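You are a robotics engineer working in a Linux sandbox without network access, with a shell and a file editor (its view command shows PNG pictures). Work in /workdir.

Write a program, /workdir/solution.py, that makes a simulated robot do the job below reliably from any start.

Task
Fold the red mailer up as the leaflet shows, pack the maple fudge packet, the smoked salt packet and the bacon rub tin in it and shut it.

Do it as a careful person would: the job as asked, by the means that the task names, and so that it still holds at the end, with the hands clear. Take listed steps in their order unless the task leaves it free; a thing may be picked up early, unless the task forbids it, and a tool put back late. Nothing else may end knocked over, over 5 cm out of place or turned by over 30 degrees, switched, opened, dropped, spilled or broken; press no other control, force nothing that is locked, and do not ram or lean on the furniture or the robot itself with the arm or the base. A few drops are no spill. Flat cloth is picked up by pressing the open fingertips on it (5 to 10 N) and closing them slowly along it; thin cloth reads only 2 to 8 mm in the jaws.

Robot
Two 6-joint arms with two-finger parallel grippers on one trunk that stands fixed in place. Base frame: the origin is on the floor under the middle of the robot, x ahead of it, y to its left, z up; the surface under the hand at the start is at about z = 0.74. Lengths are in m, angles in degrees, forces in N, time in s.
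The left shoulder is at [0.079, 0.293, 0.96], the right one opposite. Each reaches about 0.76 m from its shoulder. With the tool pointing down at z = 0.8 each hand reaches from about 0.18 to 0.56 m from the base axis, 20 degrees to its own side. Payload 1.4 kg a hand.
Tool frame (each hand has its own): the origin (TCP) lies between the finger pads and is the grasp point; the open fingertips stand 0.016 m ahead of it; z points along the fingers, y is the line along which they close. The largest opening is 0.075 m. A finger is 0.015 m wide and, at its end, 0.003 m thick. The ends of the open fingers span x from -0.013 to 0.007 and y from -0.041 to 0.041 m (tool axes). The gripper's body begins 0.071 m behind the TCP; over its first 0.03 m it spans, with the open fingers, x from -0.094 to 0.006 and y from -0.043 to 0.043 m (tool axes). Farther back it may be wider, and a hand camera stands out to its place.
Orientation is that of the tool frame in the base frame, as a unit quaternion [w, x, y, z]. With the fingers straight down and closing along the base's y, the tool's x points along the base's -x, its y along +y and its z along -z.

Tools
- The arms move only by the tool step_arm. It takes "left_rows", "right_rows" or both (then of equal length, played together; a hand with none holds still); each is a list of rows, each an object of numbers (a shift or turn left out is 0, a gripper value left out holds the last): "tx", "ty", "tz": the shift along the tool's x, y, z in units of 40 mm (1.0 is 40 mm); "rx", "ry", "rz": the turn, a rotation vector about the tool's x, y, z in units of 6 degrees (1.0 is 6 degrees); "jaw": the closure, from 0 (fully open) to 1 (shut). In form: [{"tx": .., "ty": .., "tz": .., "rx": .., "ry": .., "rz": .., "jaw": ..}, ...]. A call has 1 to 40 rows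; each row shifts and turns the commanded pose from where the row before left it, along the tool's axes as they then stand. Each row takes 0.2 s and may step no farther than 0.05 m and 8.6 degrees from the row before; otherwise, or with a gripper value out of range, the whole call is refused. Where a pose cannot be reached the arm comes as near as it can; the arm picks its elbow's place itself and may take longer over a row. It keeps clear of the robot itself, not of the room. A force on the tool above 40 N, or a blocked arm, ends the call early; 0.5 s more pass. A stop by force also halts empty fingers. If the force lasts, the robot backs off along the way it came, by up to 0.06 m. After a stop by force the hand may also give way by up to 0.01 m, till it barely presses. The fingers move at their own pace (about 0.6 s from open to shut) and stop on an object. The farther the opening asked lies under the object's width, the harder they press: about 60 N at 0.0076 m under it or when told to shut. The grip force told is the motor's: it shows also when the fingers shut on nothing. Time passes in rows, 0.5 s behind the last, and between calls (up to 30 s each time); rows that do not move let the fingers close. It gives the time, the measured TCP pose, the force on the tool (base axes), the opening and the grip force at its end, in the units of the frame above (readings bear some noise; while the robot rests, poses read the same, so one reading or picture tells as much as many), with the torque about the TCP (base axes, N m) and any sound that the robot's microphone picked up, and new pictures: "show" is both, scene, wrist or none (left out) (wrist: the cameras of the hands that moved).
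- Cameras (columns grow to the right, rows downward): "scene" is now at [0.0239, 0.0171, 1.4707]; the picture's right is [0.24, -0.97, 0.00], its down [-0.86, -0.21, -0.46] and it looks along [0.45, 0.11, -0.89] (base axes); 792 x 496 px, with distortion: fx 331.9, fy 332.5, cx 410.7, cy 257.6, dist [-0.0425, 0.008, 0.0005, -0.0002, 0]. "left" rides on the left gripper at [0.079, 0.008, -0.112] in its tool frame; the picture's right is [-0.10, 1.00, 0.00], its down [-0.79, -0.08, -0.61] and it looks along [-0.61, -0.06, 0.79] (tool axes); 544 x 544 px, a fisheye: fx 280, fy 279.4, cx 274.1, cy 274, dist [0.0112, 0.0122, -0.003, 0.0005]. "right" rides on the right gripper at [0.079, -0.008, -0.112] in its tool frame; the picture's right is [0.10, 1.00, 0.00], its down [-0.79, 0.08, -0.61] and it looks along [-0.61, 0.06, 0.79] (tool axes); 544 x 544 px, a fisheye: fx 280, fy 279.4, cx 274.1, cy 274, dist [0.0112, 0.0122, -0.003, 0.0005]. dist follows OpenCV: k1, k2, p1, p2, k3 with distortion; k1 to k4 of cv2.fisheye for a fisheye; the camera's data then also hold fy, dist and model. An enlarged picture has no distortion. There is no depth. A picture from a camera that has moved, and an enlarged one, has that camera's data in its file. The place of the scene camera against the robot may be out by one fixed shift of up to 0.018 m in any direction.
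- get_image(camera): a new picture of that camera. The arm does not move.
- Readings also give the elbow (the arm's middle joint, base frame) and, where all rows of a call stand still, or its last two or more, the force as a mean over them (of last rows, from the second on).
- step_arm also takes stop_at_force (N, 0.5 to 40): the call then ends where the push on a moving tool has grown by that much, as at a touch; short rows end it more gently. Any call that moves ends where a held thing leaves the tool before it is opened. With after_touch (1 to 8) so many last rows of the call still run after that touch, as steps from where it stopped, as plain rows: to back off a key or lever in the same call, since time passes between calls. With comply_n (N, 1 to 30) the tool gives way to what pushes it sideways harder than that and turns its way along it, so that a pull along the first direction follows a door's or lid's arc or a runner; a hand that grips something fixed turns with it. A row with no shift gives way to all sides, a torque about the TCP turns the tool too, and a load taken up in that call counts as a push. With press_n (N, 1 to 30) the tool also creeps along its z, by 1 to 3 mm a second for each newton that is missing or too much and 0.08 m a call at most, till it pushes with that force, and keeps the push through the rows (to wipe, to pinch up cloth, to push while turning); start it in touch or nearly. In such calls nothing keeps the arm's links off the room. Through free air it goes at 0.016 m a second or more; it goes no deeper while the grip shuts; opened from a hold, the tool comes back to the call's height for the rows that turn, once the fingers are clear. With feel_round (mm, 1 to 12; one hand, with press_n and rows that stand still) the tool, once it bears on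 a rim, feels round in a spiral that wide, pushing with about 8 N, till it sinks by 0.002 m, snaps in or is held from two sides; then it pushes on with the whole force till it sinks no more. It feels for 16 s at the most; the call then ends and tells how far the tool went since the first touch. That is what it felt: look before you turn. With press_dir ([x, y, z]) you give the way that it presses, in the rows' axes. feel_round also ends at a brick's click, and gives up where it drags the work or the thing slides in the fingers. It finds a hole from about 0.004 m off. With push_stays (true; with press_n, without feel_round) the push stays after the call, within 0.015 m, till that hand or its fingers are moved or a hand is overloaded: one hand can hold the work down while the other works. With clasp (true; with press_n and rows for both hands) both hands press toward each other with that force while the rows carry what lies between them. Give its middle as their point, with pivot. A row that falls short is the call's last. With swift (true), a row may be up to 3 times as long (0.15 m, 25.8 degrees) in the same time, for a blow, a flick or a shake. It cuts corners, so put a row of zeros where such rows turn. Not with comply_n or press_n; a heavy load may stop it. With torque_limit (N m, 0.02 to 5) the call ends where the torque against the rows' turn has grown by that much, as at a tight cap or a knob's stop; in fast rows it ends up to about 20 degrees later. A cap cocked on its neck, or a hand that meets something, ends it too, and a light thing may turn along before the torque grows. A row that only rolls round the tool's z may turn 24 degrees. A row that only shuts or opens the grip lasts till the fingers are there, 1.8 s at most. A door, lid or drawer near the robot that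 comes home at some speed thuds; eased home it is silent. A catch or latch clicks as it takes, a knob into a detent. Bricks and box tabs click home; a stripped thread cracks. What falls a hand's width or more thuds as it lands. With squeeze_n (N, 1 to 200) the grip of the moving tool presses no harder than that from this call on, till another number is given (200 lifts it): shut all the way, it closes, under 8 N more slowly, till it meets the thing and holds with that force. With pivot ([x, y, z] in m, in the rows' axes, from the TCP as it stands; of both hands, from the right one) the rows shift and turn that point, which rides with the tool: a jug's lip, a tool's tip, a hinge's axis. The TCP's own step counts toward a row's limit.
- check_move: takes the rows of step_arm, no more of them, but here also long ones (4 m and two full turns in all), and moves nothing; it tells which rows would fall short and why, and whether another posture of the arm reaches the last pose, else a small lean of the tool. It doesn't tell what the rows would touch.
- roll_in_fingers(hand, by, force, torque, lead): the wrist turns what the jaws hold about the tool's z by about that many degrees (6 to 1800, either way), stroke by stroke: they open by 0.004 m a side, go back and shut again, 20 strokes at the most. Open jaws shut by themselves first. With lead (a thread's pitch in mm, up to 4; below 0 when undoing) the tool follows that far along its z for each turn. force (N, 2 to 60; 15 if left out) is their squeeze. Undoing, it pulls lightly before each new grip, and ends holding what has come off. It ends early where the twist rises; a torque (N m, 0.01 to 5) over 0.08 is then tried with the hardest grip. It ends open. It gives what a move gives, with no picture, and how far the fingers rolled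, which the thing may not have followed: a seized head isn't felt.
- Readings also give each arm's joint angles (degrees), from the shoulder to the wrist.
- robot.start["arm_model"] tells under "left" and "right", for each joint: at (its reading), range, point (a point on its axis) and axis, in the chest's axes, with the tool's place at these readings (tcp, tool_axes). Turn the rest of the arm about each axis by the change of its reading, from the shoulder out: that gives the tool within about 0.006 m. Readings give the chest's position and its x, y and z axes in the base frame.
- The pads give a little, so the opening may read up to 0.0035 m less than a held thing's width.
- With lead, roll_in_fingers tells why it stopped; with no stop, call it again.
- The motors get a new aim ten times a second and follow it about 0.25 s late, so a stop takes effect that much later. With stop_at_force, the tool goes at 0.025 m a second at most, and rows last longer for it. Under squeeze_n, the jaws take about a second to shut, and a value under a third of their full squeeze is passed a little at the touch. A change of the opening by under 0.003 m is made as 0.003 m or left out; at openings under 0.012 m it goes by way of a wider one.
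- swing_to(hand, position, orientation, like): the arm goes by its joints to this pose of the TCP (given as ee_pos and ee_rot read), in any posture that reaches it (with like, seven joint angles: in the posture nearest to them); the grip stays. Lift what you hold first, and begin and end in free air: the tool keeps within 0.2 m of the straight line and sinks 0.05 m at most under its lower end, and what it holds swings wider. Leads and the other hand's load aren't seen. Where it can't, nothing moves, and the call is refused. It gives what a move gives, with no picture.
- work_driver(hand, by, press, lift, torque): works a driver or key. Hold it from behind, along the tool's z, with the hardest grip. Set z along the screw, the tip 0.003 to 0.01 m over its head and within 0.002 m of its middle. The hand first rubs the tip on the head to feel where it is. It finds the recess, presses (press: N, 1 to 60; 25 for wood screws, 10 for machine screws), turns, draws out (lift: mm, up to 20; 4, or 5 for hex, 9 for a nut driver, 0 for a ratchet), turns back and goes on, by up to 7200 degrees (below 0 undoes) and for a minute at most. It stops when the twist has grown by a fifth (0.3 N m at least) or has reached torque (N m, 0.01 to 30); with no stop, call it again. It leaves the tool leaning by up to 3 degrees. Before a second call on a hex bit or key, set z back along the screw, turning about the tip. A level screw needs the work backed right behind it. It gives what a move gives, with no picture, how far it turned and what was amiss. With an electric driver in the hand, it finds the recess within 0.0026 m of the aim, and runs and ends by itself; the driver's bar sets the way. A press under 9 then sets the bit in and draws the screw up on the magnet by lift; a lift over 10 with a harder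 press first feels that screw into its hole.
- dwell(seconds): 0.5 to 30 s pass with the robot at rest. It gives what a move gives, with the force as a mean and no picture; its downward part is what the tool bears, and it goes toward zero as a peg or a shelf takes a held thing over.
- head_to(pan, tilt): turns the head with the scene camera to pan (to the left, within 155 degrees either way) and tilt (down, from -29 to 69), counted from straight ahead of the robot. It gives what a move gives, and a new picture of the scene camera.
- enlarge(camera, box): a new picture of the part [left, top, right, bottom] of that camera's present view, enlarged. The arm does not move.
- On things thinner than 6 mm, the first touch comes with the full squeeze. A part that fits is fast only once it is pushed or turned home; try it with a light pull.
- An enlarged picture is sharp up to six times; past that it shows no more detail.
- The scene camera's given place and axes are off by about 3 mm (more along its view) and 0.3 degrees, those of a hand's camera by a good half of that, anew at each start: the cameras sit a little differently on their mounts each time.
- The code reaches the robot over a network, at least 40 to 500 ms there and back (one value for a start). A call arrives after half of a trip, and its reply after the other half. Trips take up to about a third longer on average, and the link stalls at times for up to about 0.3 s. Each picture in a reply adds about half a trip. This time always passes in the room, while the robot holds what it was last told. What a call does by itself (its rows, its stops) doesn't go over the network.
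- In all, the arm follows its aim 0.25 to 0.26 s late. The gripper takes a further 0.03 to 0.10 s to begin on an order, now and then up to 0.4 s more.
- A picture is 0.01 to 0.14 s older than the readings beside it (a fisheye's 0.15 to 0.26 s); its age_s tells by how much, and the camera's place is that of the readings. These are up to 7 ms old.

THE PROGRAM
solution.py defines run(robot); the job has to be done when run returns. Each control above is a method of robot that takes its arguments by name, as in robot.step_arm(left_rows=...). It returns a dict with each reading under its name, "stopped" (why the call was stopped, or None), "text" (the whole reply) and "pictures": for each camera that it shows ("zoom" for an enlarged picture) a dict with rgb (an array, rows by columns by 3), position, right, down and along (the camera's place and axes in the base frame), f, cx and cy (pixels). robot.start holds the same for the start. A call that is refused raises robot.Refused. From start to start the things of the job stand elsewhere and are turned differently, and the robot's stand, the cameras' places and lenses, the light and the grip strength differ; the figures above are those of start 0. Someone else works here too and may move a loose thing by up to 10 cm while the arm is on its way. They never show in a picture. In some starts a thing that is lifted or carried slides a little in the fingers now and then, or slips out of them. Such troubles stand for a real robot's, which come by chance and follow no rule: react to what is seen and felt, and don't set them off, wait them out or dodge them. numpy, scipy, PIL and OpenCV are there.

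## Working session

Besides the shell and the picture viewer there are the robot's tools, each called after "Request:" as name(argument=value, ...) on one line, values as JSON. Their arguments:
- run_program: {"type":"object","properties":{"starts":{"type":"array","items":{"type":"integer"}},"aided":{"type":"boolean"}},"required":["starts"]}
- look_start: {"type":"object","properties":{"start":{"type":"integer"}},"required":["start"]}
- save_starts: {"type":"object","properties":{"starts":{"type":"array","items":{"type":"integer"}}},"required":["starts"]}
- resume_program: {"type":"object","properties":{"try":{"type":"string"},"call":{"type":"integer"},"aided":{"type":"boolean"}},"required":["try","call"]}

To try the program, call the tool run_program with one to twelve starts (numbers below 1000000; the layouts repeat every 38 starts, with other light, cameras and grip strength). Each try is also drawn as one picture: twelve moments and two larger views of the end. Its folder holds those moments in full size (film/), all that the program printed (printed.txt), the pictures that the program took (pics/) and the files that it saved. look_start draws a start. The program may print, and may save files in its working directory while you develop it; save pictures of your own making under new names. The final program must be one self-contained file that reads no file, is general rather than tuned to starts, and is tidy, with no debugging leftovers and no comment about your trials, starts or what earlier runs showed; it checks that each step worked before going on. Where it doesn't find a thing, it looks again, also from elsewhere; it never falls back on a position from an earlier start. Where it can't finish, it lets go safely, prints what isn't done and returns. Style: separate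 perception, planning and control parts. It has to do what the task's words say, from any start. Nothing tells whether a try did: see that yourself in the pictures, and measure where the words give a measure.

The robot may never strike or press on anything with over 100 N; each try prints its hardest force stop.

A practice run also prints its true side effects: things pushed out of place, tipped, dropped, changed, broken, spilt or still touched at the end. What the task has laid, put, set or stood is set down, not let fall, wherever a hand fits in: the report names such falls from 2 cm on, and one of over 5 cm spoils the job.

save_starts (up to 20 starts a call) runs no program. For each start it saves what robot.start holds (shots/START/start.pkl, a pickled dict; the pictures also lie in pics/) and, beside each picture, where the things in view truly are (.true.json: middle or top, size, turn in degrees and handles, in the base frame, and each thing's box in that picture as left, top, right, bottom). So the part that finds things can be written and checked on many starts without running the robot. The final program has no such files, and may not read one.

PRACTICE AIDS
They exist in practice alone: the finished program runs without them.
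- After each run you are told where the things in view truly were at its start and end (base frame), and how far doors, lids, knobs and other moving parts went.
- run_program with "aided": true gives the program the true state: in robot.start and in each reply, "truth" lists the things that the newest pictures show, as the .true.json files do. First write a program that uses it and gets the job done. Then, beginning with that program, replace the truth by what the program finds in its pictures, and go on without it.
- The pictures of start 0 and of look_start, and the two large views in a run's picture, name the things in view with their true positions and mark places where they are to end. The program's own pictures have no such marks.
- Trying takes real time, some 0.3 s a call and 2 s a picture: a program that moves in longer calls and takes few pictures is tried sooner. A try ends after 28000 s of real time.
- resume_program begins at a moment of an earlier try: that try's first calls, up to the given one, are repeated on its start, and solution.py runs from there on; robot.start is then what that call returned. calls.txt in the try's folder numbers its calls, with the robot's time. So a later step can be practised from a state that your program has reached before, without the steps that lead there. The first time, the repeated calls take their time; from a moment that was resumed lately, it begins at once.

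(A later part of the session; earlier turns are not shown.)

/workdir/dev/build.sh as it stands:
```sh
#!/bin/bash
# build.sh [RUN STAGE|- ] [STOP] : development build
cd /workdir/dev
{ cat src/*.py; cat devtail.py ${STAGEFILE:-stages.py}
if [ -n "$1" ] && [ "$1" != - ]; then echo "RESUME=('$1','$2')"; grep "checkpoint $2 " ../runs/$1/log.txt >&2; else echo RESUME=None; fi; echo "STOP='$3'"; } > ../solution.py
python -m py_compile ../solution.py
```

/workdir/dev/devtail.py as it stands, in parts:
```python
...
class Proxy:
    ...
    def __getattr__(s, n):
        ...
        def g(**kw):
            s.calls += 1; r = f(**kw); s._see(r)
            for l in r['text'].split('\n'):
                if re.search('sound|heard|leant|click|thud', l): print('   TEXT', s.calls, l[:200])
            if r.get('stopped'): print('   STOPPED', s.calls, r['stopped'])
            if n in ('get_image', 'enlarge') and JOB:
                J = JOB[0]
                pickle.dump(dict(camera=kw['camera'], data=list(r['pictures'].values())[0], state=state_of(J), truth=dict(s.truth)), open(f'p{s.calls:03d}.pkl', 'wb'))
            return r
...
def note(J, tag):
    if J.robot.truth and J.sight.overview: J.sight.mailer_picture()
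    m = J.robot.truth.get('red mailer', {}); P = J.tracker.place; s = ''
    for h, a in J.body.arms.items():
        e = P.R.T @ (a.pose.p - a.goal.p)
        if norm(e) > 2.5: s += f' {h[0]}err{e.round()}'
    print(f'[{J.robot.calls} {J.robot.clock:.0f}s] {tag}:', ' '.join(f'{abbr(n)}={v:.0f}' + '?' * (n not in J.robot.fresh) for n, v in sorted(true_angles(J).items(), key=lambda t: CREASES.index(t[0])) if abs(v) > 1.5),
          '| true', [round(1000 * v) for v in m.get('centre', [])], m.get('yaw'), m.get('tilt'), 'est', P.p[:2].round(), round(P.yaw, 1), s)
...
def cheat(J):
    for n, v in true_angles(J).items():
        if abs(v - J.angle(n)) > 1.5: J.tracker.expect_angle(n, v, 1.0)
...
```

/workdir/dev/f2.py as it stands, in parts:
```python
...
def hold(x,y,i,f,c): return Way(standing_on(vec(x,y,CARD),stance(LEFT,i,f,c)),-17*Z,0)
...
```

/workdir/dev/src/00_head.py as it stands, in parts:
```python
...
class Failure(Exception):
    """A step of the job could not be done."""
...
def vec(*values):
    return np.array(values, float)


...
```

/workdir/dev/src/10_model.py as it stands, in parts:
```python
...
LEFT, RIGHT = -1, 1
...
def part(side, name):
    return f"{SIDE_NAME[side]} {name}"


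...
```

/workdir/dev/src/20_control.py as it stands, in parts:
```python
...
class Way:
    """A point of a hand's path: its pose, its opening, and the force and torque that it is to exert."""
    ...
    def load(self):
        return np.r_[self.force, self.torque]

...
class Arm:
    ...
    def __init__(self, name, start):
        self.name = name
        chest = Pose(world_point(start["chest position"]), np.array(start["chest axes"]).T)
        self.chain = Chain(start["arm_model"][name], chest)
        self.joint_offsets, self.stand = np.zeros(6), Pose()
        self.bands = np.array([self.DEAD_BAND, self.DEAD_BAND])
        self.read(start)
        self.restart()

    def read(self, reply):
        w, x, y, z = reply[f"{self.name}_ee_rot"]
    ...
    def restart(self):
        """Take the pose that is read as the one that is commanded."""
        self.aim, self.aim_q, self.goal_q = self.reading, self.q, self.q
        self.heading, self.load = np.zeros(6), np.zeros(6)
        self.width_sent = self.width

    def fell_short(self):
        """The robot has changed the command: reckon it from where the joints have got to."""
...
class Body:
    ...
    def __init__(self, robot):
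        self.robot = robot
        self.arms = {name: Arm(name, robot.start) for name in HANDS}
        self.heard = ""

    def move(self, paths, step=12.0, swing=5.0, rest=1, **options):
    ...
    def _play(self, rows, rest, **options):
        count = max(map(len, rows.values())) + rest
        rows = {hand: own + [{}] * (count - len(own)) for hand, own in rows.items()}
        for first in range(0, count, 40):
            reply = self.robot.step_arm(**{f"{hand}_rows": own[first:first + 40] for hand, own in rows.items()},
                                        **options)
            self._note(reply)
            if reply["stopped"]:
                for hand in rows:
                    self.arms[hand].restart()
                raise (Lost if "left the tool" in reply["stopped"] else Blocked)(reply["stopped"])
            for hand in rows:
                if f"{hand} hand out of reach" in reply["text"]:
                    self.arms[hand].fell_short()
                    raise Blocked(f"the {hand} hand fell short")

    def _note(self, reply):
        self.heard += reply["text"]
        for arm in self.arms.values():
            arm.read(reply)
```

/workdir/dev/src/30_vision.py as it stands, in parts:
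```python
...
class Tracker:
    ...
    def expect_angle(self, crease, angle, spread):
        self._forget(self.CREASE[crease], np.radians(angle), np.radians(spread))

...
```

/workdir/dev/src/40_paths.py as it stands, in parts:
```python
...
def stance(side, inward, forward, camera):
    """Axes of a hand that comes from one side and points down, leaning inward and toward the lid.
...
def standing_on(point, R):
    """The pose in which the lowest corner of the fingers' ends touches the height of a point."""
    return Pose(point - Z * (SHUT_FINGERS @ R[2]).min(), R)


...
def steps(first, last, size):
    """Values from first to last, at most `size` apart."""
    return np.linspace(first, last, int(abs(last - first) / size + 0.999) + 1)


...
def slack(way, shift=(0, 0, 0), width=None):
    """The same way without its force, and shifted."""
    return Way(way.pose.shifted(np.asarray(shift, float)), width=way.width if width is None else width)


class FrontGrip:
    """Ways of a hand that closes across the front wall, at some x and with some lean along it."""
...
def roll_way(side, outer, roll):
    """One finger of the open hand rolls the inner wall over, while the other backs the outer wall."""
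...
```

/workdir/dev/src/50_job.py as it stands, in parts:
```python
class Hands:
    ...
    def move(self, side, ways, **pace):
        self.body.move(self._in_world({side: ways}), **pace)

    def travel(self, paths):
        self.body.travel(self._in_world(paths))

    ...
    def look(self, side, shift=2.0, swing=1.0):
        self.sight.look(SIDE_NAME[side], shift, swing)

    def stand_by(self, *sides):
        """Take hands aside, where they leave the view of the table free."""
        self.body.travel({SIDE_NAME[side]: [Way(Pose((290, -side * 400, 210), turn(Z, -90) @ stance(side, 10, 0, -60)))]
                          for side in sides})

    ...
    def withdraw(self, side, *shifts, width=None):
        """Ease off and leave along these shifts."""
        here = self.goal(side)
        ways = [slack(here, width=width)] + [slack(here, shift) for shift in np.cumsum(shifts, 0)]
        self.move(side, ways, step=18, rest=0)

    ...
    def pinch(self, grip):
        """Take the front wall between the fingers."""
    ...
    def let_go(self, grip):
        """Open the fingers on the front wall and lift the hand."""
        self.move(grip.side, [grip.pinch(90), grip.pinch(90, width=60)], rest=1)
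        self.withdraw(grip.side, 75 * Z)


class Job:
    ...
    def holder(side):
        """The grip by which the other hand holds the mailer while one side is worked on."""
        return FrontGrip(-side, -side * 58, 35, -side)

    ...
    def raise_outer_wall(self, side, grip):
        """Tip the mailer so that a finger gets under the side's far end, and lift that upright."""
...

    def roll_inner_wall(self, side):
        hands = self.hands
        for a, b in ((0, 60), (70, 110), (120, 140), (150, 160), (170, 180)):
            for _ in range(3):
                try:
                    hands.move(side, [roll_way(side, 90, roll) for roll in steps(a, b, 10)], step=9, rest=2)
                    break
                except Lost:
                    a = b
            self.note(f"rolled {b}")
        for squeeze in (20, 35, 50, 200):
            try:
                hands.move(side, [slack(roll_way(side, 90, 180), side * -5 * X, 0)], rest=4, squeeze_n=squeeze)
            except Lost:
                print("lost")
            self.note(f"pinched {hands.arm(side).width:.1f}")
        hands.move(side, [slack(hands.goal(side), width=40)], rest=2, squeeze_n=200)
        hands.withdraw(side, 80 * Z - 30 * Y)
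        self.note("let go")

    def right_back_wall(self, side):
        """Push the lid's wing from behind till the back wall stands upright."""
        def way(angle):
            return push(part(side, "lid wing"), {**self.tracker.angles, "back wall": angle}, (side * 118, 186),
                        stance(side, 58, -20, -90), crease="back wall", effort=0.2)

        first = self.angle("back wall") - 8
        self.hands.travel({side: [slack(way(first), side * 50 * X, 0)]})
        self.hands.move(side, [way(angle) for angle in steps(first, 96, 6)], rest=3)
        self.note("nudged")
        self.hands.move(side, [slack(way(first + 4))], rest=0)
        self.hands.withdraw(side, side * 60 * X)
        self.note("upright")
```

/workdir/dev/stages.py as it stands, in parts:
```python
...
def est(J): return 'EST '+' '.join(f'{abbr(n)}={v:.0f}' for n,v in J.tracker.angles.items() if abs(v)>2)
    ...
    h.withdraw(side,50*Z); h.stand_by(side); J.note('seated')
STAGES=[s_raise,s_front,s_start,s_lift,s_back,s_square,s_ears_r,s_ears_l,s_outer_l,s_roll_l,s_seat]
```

Request:
resume_program(try="039_start17", call=192, aided=true)

```text
start 17: the program ran to its end; ended at 421 s after 17 calls; force stops 0; side effects: gift box front is still touched; picture: runs/040_start17/film.png
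truly, at the start (base frame, m): red mailer middle [0.456, 0.002, 0.741], turned -93.0 degrees; maple fudge packet middle [0.568, 0.217, 0.749], turned 133.0 degrees; red mailer inside top [0.46, 0.002, 0.743], turned -93.0 degrees; smoked salt packet middle [0.448, 0.338, 0.749], turned -59.0 degrees; bacon rub tin middle [0.681, -0.278, 0.749], turned 152.0 degrees; red mailer right front ear middle [0.364, -0.114, 0.741], turned to -0.0 degrees (shut 90.0, open 0.0); red mailer left front ear middle [0.375, 0.126, 0.741], turned to -0.0 degrees (shut 90.0, open 0.0); red mailer left inner wall middle [0.465, 0.201, 0.741], turned to 0.0 degrees (shut 90.0, open 0.0); red mailer left wall top middle [0.464, 0.167, 0.741], turned to 0.0 degrees (shut 90.0, open 0.0); red mailer front wall middle [0.369, 0.006, 0.741], turned to 0.0 degrees (shut 90.0, open 0.0); red mailer right outer wall middle [0.45, -0.128, 0.741], turned to -0.0 degrees (shut 90.0, open 0.0); red mailer right wall top middle [0.449, -0.163, 0.741], turned to 0.0 degrees (shut 90.0, open 0.0); red mailer left outer wall middle [0.462, 0.132, 0.741], turned to -0.0 degrees (shut 90.0, open 0.0); red mailer right inner wall middle [0.447, -0.197, 0.741], turned to 0.0 degrees (shut 90.0, open 0.0); red mailer right back ear middle [0.537, -0.122, 0.741], turned to 0.0 degrees (shut 90.0, open 0.0); red mailer left back ear middle [0.548, 0.118, 0.741], turned to 0.0 degrees (shut 90.0, open 0.0)
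truly, at the end (base frame, m): red mailer middle [0.396, 0.001, 0.742], turned -93.0 degrees; maple fudge packet middle [0.572, 0.213, 0.749], turned 129.0 degrees; red mailer inside top [0.4, 0.001, 0.744], turned -93.0 degrees; smoked salt packet middle [0.448, 0.338, 0.749], turned -59.0 degrees; bacon rub tin middle [0.681, -0.278, 0.749], turned 152.0 degrees; red mailer right front ear middle [0.358, -0.088, 0.774], turned to 100.1 degrees (shut 90.0, open 0.0); red mailer front wall middle [0.337, 0.004, 0.773], turned to 86.6 degrees (shut 90.0, open 0.0); red mailer right back ear middle [0.424, -0.094, 0.774], turned to 94.7 degrees (shut 90.0, open 0.0); red mailer right outer wall middle [0.389, -0.129, 0.743], turned to 0.6 degrees (shut 90.0, open 0.0); red mailer right wall top middle [0.388, -0.164, 0.743], turned to 0.2 degrees (shut 90.0, open 0.0); red mailer back wall middle [0.453, -0.002, 0.774], turned to 87.7 degrees (shut 90.0, open 0.0); red mailer right lid wing middle [0.444, -0.112, 0.861], turned to 7.4 degrees (shut 90.0, open 0.0); red mailer lid middle [0.453, -0.002, 0.86], turned to 3.6 degrees (shut 90.0, open 0.0); red mailer left front ear middle [0.367, 0.097, 0.773], turned to 89.5 degrees (shut 90.0, open 0.0); red mailer right inner wall middle [0.386, -0.198, 0.744], turned to 0.1 degrees (shut 90.0, open 0.0); red mailer left inner wall middle [0.4, 0.092, 0.775], turned to 95.4 degrees (shut 90.0, open 0.0)
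truly, parts that move: red mailer right front ear turns from 90 (shut) to 0 (open) degrees: -0 at the start, -0 to 100.1 on the way, 100.1 at the end; red mailer left front ear turns from 90 (shut) to 0 (open) degrees: -0 at the start, -0 to 98.5 on the way, 89.5 at the end; red mailer left inner wall turns from 90 (shut) to 0 (open) degrees: 0 at the start, 0 to 109.1 on the way, 95.4 at the end; red mailer left wall top turns from 90 (shut) to 0 (open) degrees: 0 at the start, 0 to 84.9 on the way, 83.9 at the end; red mailer front wall turns from 90 (shut) to 0 (open) degrees: 0 at the start, 0 to 86.9 on the way, 86.6 at the end; red mailer right outer wall turns from 90 (shut) to 0 (open) degrees: -0 at the start, -0 to 0.7 on the way, 0.6 at the end; red mailer right wall top turns from 90 (shut) to 0 (open) degrees: 0 at the start, 0 to 0.2 on the way, 0.2 at the end; red mailer left outer wall turns from 90 (shut) to 0 (open) degrees: -0 at the start, -0 to 90.5 on the way, 89.6 at the end
```

```bash
cd /workdir; cat $(ls -d runs/* | tail -1)/log.txt | tail -60 | sed 's/rfe=100 rbe=95 rlw=7?*//; s/| true.*-89.5//'
```

```text
   TEXT 196 heard: click, click
[197 409s] press 5: fw=86 bw=87? l=6 lfe=90 lbe=90 low=90 lwt=80 liw=99  | true [396, 1, 742] -93.0 0 est [405.   5.] -91.0  lerr[ 1. -4. -2.] rerr[ 1.  3. -2.]
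[199 411s] press 10: fw=86 bw=87? l=6 lfe=90 lbe=90 low=90 lwt=80 liw=99  | true [396, 1, 742] -93.0 0 est [405.   5.] -91.0  lerr[ 1. -5. -3.] rerr[ 2.  3. -2.]
[201 412s] press 15: fw=86 bw=87? l=6 lfe=90 lbe=90 low=90 lwt=81 liw=99  | true [396, 1, 742] -93.0 0 est [405.   5.] -91.0  lerr[ 1. -6. -4.] rerr[ 2.  3. -2.]
[203 414s] press 20: fw=86 bw=87? l=6 lfe=90 lbe=90 low=90 lwt=83 liw=96  | true [396, 1, 742] -93.0 0 est [405.   5.] -91.0  lerr[ -1. -10.  -8.] rerr[ 2.  3. -2.]
[205 415s] press 25: fw=86 bw=87? l=6 lfe=90 lbe=90 low=90 lwt=85 liw=96  | true [396, 1, 742] -93.0 0 est [405.   5.] -91.0  lerr[ -1. -12. -11.] rerr[ 2.  3. -2.]
clock: 415.3
left_ee_pos: [0.3831, 0.092, 0.8162]
left_ee_rot: [0.205, 0.057, 0.975, -0.063]
left_contact_force: [0.0, -0.1, 26.7]
left_mean force: [0.35, -0.54, 25.91]
left_wrist_torque: [0.05, -0.05, 0.1]
left_width: 0.0032
left_grip_force: 0.0
left_joint angles: [32.1, 22.3, 0.0, 118.5, 14.8, 94.8, 24.4]
left_elbow: [0.1619, 0.236, 1.204]
right_ee_pos: [0.3355, -0.0617, 0.7719]
right_ee_rot: [0.179, -0.653, 0.713, 0.184]
right_contact_force: [-0.3, 0.5, -0.4]
right_mean force: [-0.1, 0.83, -0.18]
right_wrist_torque: [0.02, 0.1, -0.04]
right_width: 0.0021
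right_grip_force: 56.5
right_joint angles: [35.0, 27.8, 0.0, 123.3, 10.0, 66.5, -46.1]
right_elbow: [0.1769, -0.2181, 1.194]
left joints allow a turn about the tool's z of: [150.0, -90.0]
chest position: [-0.0002, -0.0002, 0.9601]
chest axes: [[1.0, 0.0, 0.0003], [0.0, 1.0, 0.0001], [-0.0003, -0.0001, 1.0]]
head pan, tilt: [0.0, 61.9]
[208 421s] seated: fw=87 bw=88 l=4 lfe=90 lbe=90? low=90? lwt=84? liw=95  | true [396, 1, 742] -93.0 0 est [405.   5.] -91.0  lerr[ 1. -2. -1.] rerr[ 1.  3. -2.]
=== checkpoint s_seat call 208
[209 421s] end: fw=87 bw=88 l=4 lfe=90 lbe=90? low=90? lwt=84? liw=95  | true [396, 1, 742] -93.0 0 est [405.   5.] -91.0  lerr[ 1. -2. -1.] rerr[ 1.  3. -2.]
```

```bash
cd /workdir/dev
python - <<'E'
s=open('src/20_control.py').read()
i=s.index("            if reply[\"stopped\"]:");j=s.index("            for hand in rows:\n                if f\"{hand} hand out")
s=s[:i]+'''            if reply["stopped"]:
                self._restart(moving=rows)
                raise (Lost if "left the tool" in reply["stopped"] else Blocked)(reply["stopped"])
'''+s[j:]
s=s.replace('''    def _note(self, reply):
        self.heard += reply["text"]
''','''    def _restart(self, moving):
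        """A stop leaves both arms slack where they are. One that was holding takes up its load again."""
        holding = {hand: Way(arm.goal, arm.load[:3], None, arm.load[3:])
                   for hand, arm in self.arms.items() if hand not in moving and arm.load.any()}
        for arm in self.arms.values():
            arm.restart()
        if holding:
            self.move({hand: [way] for hand, way in holding.items()})

    def _note(self, reply):
        self.clicks += sum(line.count("click") for line in reply["text"].splitlines() if line.startswith("heard"))
''')
s=s.replace('''        self.heard = ""
''','''        self.clicks = 0
''')
s=s.replace('''        self.heading, self.load = np.zeros(6), np.zeros(6)
        self.width_sent = self.width

    def fell''','''        self.heading, self.load = np.zeros(6), np.zeros(6)

    def fell''')
s=s.replace('''        self.read(start)
        self.restart()
''','''        self.read(start)
        self.restart()
        self.width_sent = self.width
''')
s=s.replace('''        for arm in self.arms.values():
            arm.restart()
        if holding''','''        for arm in self.arms.values():
            arm.restart()
        for hand in moving:
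            self.arms[hand].width_sent = self.arms[hand].width
        if holding''')
open('src/20_control.py','w').write(s)
s=open('src/50_job.py').read()
s=s.replace("FrontGrip(-side, -side * 58, 35, -side)","FrontGrip(-side, -side * 50, 32, -side)")
i=s.index("    def roll_inner_wall");j=s.index("    def right_back_wall")
s=s[:i]+'''    def roll_inner_wall(self, side):
        hands = self.hands
        hands.move(side, [roll_way(side, 90, roll) for roll in steps(0, 100, 10)], step=9)
        for roll in (115, 130, 145, 160, 175):
            hands.nudge(side, roll_way(side, 90, roll))
        self.note("rolled")
        shut = slack(roll_way(side, 90, 180), -side * 6 * X, 0)
        hands.nudge(side, shut, rest=6, squeeze_n=40)
        self.note(f"pinched {hands.arm(side).width:.1f}")
        hands.move(side, [slack(shut, width=40)], rest=2, squeeze_n=200)
        hands.withdraw(side, 85 * Z - 35 * Y)

    def seat_tabs(self, side):
        """Press on the wall's top till its tabs click home."""
        hands = self.hands
        top = Way(standing_on(vec(side * 93.5, 0, 68), stance(side, 8, 25, -90)), width=4)
        hands.move(side, [slack(top, 30 * Z)], rest=3)
        hands.look(side)
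        hands.move(side, [slack(top, 8 * Z), top, Way(top.pose, -22 * Z)], step=8, rest=3)
        self.note(f"seated {self.body.clicks}")
        hands.withdraw(side, 50 * Z)

'''+s[j:]
s=s.replace("stance(side, 58, -20, -90), crease=\"back wall\", effort=0.2)","stance(side, 50, 0, -90), crease=\"back wall\", effort=0.2)")
s=s.replace('''    def travel(self, paths):
        self.body.travel(self._in''','''    def nudge(self, side, way, **pace):
        """Move fingers that close on card which gives way; the robot may take that for a lost hold."""
        for _ in range(4):
            try:
                return self.move(side, [way], **pace)
            except Lost:
                pass
        raise Failure("the card does not follow the fingers")

    def travel(self, paths):
        self.body.travel(self._in''')
s=s.replace('''        hands.move(side, [slack(shut, width=40)], rest=2, squeeze_n=200)
        hands.withdraw(side, 85 * Z - 35 * Y)
''','''        hands.move(side, [slack(shut, width=40)], rest=2, squeeze_n=200)
        hands.withdraw(side, 85 * Z - 35 * Y)
        for name, angle in (("outer wall", 90), ("wall top", 78), ("inner wall", 101), ("front ear", 90), ("back ear", 90)):
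            self.tracker.expect_angle(part(side, name), angle, 1)
''')
open('src/50_job.py','w').write(s)
s=open('stages.py').read()
s=s.replace("STAGES=[s_raise,s_front,s_start,s_lift,s_back,s_square,s_ears_r,s_ears_l,s_outer_l,s_roll_l,s_seat]","""def s_side_r(J):
    h=J.hands; cheat(J); h.let_go(J.holder(LEFT)); h.stand_by(RIGHT); J.sight.look('scene'); g=J.holder(RIGHT); h.pinch(g)
    J.raise_outer_wall(RIGHT,g); J.roll_inner_wall(RIGHT); J.seat_tabs(RIGHT); h.let_go(g); h.stand_by(LEFT,RIGHT); J.sight.look('scene'); J.note(est(J))
STAGES=[s_raise,s_front,s_start,s_lift,s_back,s_square,s_ears_r,s_ears_l,s_outer_l,s_roll_l,s_seat,s_side_r]""")
open('stages.py','w').write(s)
s=open('devtail.py').read()
s=s.replace("print('   STOPPED', s.calls, r['stopped'])","print('   STOPPED', s.calls, r['stopped'][:90], r['left_contact_force'], r['right_contact_force'])")
open('devtail.py','w').write(s)
E
python - <<'E'
import pickle
f='/workdir/runs/040_start17/c_s_seat.pkl';o=pickle.load(open(f,'rb'))
exec(open('/workdir/dev/base.py').read())
a=o['arms']['right'];a['aim']=a['reading'];a['aim_q']=a['goal_q']=a['q'];a['load']=np.zeros(6);a['heading']=np.zeros(6)
pickle.dump(o,open(f,'wb'))
E
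./build.sh 040_start17 s_seat
```

```text
=== checkpoint s_seat call 208
SyntaxError: source code string cannot contain null bytes
```

Request:
resume_program(try="040_start17", call=208, aided=true)

```text
start 17: the program crashed; ended at 421 s after 0 calls; force stops 0; side effects: gift box front is still touched; picture: runs/041_start17/film.png
truly, at the start (base frame, m): red mailer middle [0.456, 0.002, 0.741], turned -93.0 degrees; maple fudge packet middle [0.568, 0.217, 0.749], turned 133.0 degrees; red mailer inside top [0.46, 0.002, 0.743], turned -93.0 degrees; smoked salt packet middle [0.448, 0.338, 0.749], turned -59.0 degrees; bacon rub tin middle [0.681, -0.278, 0.749], turned 152.0 degrees; red mailer right front ear middle [0.364, -0.114, 0.741], turned to -0.0 degrees (shut 90.0, open 0.0); red mailer left front ear middle [0.375, 0.126, 0.741], turned to -0.0 degrees (shut 90.0, open 0.0); red mailer left inner wall middle [0.465, 0.201, 0.741], turned to 0.0 degrees (shut 90.0, open 0.0); red mailer left wall top middle [0.464, 0.167, 0.741], turned to 0.0 degrees (shut 90.0, open 0.0); red mailer front wall middle [0.369, 0.006, 0.741], turned to 0.0 degrees (shut 90.0, open 0.0); red mailer right outer wall middle [0.45, -0.128, 0.741], turned to -0.0 degrees (shut 90.0, open 0.0); red mailer right wall top middle [0.449, -0.163, 0.741], turned to 0.0 degrees (shut 90.0, open 0.0); red mailer left outer wall middle [0.462, 0.132, 0.741], turned to -0.0 degrees (shut 90.0, open 0.0); red mailer right inner wall middle [0.447, -0.197, 0.741], turned to 0.0 degrees (shut 90.0, open 0.0); red mailer right back ear middle [0.537, -0.122, 0.741], turned to 0.0 degrees (shut 90.0, open 0.0); red mailer left back ear middle [0.548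, 0.118, 0.741], turned to 0.0 degrees (shut 90.0, open 0.0)
truly, at the end (base frame, m): red mailer middle [0.396, 0.001, 0.742], turned -93.0 degrees; maple fudge packet middle [0.572, 0.213, 0.749], turned 129.0 degrees; red mailer inside top [0.4, 0.001, 0.744], turned -93.0 degrees; smoked salt packet middle [0.448, 0.338, 0.749], turned -59.0 degrees; bacon rub tin middle [0.681, -0.278, 0.749], turned 152.0 degrees; red mailer right front ear middle [0.358, -0.088, 0.774], turned to 100.1 degrees (shut 90.0, open 0.0); red mailer front wall middle [0.337, 0.004, 0.773], turned to 86.6 degrees (shut 90.0, open 0.0); red mailer right back ear middle [0.424, -0.094, 0.774], turned to 94.7 degrees (shut 90.0, open 0.0); red mailer right outer wall middle [0.389, -0.129, 0.743], turned to 0.6 degrees (shut 90.0, open 0.0); red mailer right wall top middle [0.388, -0.164, 0.743], turned to 0.2 degrees (shut 90.0, open 0.0); red mailer back wall middle [0.453, -0.002, 0.774], turned to 87.7 degrees (shut 90.0, open 0.0); red mailer right lid wing middle [0.444, -0.112, 0.861], turned to 7.4 degrees (shut 90.0, open 0.0); red mailer lid middle [0.453, -0.002, 0.86], turned to 3.6 degrees (shut 90.0, open 0.0); red mailer left front ear middle [0.367, 0.097, 0.773], turned to 89.5 degrees (shut 90.0, open 0.0); red mailer right inner wall middle [0.386, -0.198, 0.744], turned to 0.1 degrees (shut 90.0, open 0.0); red mailer left inner wall middle [0.4, 0.092, 0.775], turned to 95.4 degrees (shut 90.0, open 0.0)
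truly, parts that move: red mailer right front ear turns from 90 (shut) to 0 (open) degrees: -0 at the start, -0 to 100.1 on the way, 100.1 at the end; red mailer left front ear turns from 90 (shut) to 0 (open) degrees: -0 at the start, -0 to 89.5 on the way, 89.5 at the end; red mailer left inner wall turns from 90 (shut) to 0 (open) degrees: 0 at the start, 0 to 107.6 on the way, 95.4 at the end; red mailer left wall top turns from 90 (shut) to 0 (open) degrees: 0 at the start, 0 to 84.9 on the way, 83.9 at the end; red mailer front wall turns from 90 (shut) to 0 (open) degrees: 0 at the start, 0 to 86.6 on the way, 86.6 at the end; red mailer right outer wall turns from 90 (shut) to 0 (open) degrees: -0 at the start, -0 to 0.6 on the way, 0.6 at the end; red mailer right wall top turns from 90 (shut) to 0 (open) degrees: 0 at the start, 0 to 0.2 on the way, 0.2 at the end; red mailer left outer wall turns from 90 (shut) to 0 (open) degrees: -0 at the start, -0 to 90.4 on the way, 89.6 at the end
Traceback (most recent call last):
SyntaxError: source code string cannot contain null bytes
```

```bash
cd /workdir; cat $(ls -d runs/* | tail -1)/log.txt | tail -60 | sed 's/lfe=90?* lbe=90?*//'
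```

```text
cat: runs/041_start17/log.txt: No such file or directory
```

```bash
cd /workdir/dev; file src/*; wc -l src/* *.py build.sh; cat build.sh; grep -n "^class \|^def \|^# " ../runs/040_start17/solution.py | head -120
```

```text
    134 src/00_head.py
    139 src/10_model.py
    240 src/20_control.py
    283 src/30_vision.py
   1848 src/35_sight.py
    168 src/40_paths.py
    301 src/50_job.py
     66 base.py
     99 ctl0.py
      5 d1.py
     21 d2.py
     79 devtail.py
     26 e1.py
     13 e2.py
     21 e3.py
      8 f1.py
      8 f2.py
     39 fit0.py
     12 g1.py
     13 geo.py
     63 geom.py
     43 k1.py
     25 k2.py
     14 k3.py
     22 k4.py
      9 k5.py
     13 k6.py
     15 k7.py
     10 k8.py
     51 lib0.py
     29 opt.py
     15 rect.py
     12 sheet.py
     30 stages.py
      8 summ.py
     11 t1.py
      5 t2.py
     12 top.py
     54 v1.py
     27 v2.py
     29 x1.py
     48 x2.py
     34 x3.py
     32 x4.py
      6 build.sh
   4140 total
#!/bin/bash
# build.sh [RUN STAGE|- ] [STOP] : development build
cd /workdir/dev
{ cat src/*.py; cat devtail.py ${STAGEFILE:-stages.py}
if [ -n "$1" ] && [ "$1" != - ]; then echo "RESUME=('$1','$2')"; grep "checkpoint $2 " ../runs/$1/log.txt >&2; else echo RESUME=None; fi; echo "STOP='$3'"; } > ../solution.py
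python -m py_compile ../solution.py
19:class Failure(Exception):
23:# ==========================================================================================
24:# Geometry
25:# ==========================================================================================
27:def vec(*values):
31:def norm(v):
35:def unit(v):
39:def sin(degrees):
43:def cos(degrees):
47:def tan(degrees):
51:def wrap(degrees):
55:def bearing(v):
59:def cross(a, b):
63:def skew(v):
67:def rot_exp(w):
76:def rot_log(R):
85:def turn(axis, degrees):
89:def world_point(metres):
94:class Pose:
135:# ==========================================================================================
136:# Models of the mailer and of the robot
137:# ==========================================================================================
145:class Panel:
160:def mailer_panels():
200:def part(side, name):
204:def fold(angles):
215:class Chain:
274:# ==========================================================================================
275:# Control
276:# ==========================================================================================
281:class Blocked(Failure):
285:class Lost(Blocked):
289:class Way:
305:class Arm:
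459:class Body:
504:# ==========================================================================================
505:# Perception: pictures, and the fit of the mailer's model to them
506:# ==========================================================================================
511:class Picture:
550:def inside_outline(points, outline):
558:def first_hits(eye, rays, places):
573:def hidden_by(spheres, eye, points):
583:def outline_samples(outline, spacing=4.0):
597:class Edges:
655:class Tracker:
787:class TopView:
817:def disc(radius):
821:def match_mailer(picture, spheres, angles, around, swings):
843:class Sight:
893:# ==========================================================================================
894:# Planning: paths of the hands in the mailer's frame
895:# ==========================================================================================
897:def stance(side, inward, forward, camera):
908:def finger_edges():
919:def one_finger(R, toward, width):
925:def standing_on(point, R):
930:def push(name, angles, spot, R, sense=1, finger=(SHUT_FINGERS, np.zeros(3)), crease=None, effort=1.0):
945:def steps(first, last, size):
950:def between(keys, at):
955:def slack(way, shift=(0, 0, 0), width=None):
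960:class FrontGrip:
993:def front_grips():
997:def easiest(arms, options, ways_of):
1007:def route(first, last):
1014:def farthest_carry(arms, places, favourite):
1028:# How a hand stands while it swings an ear. The lid's wing hangs over a back ear, so that this
1029:# takes two strokes: one from behind the wing and one from in front of it.
1037:def ear_way(side, wall, stances, angles, angle):
1043:def outer_wall_way(side, angle):
1050:def roll_way(side, outer, roll):
1061:class Hands:
1128:class Job:
1349:# ---------------------------------------------------------------- development harness
1352:def variant(): return int(re.search(r'start(\d+)', os.path.basename(os.getcwd())).group(1)) // 38
1353:def abbr(n): return ''.join(w[0] for w in n.split())
1354:class Proxy:
1375:def state_of(J):
1380:def set_state(J, o):
1384:def true_angles(J): return {n: t['now'] for n, t in J.robot.truth.items() if n in PANELS and 'now' in t}
1385:def note(J, tag):
1394:def cheat(J):
1398:def fit(s, p):
1404:def solve(s, pose, q=None):
1410:def checkpoint(J, name):
1413:def run(robot):
1428:def s_raise(J): J.survey(); J.raise_front_wall()
1429:def s_front(J):
1431:def s_start(J): J.start_back_wall(); J.note('started')
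1432:def s_lift(J): J.lift_back_wall(); J.note('lift done')
1433:def s_back(J):
1435:def s_square(J):
1437:def s_ears_r(J):
1439:def s_ears_l(J):
1442:def est(J): return 'EST '+' '.join(f'{abbr(n)}={v:.0f}' for n,v in J.tracker.angles.items() if abs(v)>2)
1443:def s_outer_l(J): cheat(J); J.right_back_wall(LEFT); cheat(J); J.raise_outer_wall(LEFT,FrontGrip(RIGHT,50,32,RIGHT))
1444:def s_roll_l(J): J.roll_inner_wall(LEFT); J.hands.stand_by(LEFT); J.note('away')
1445:def s_seat(J):bash: file: command not found
```

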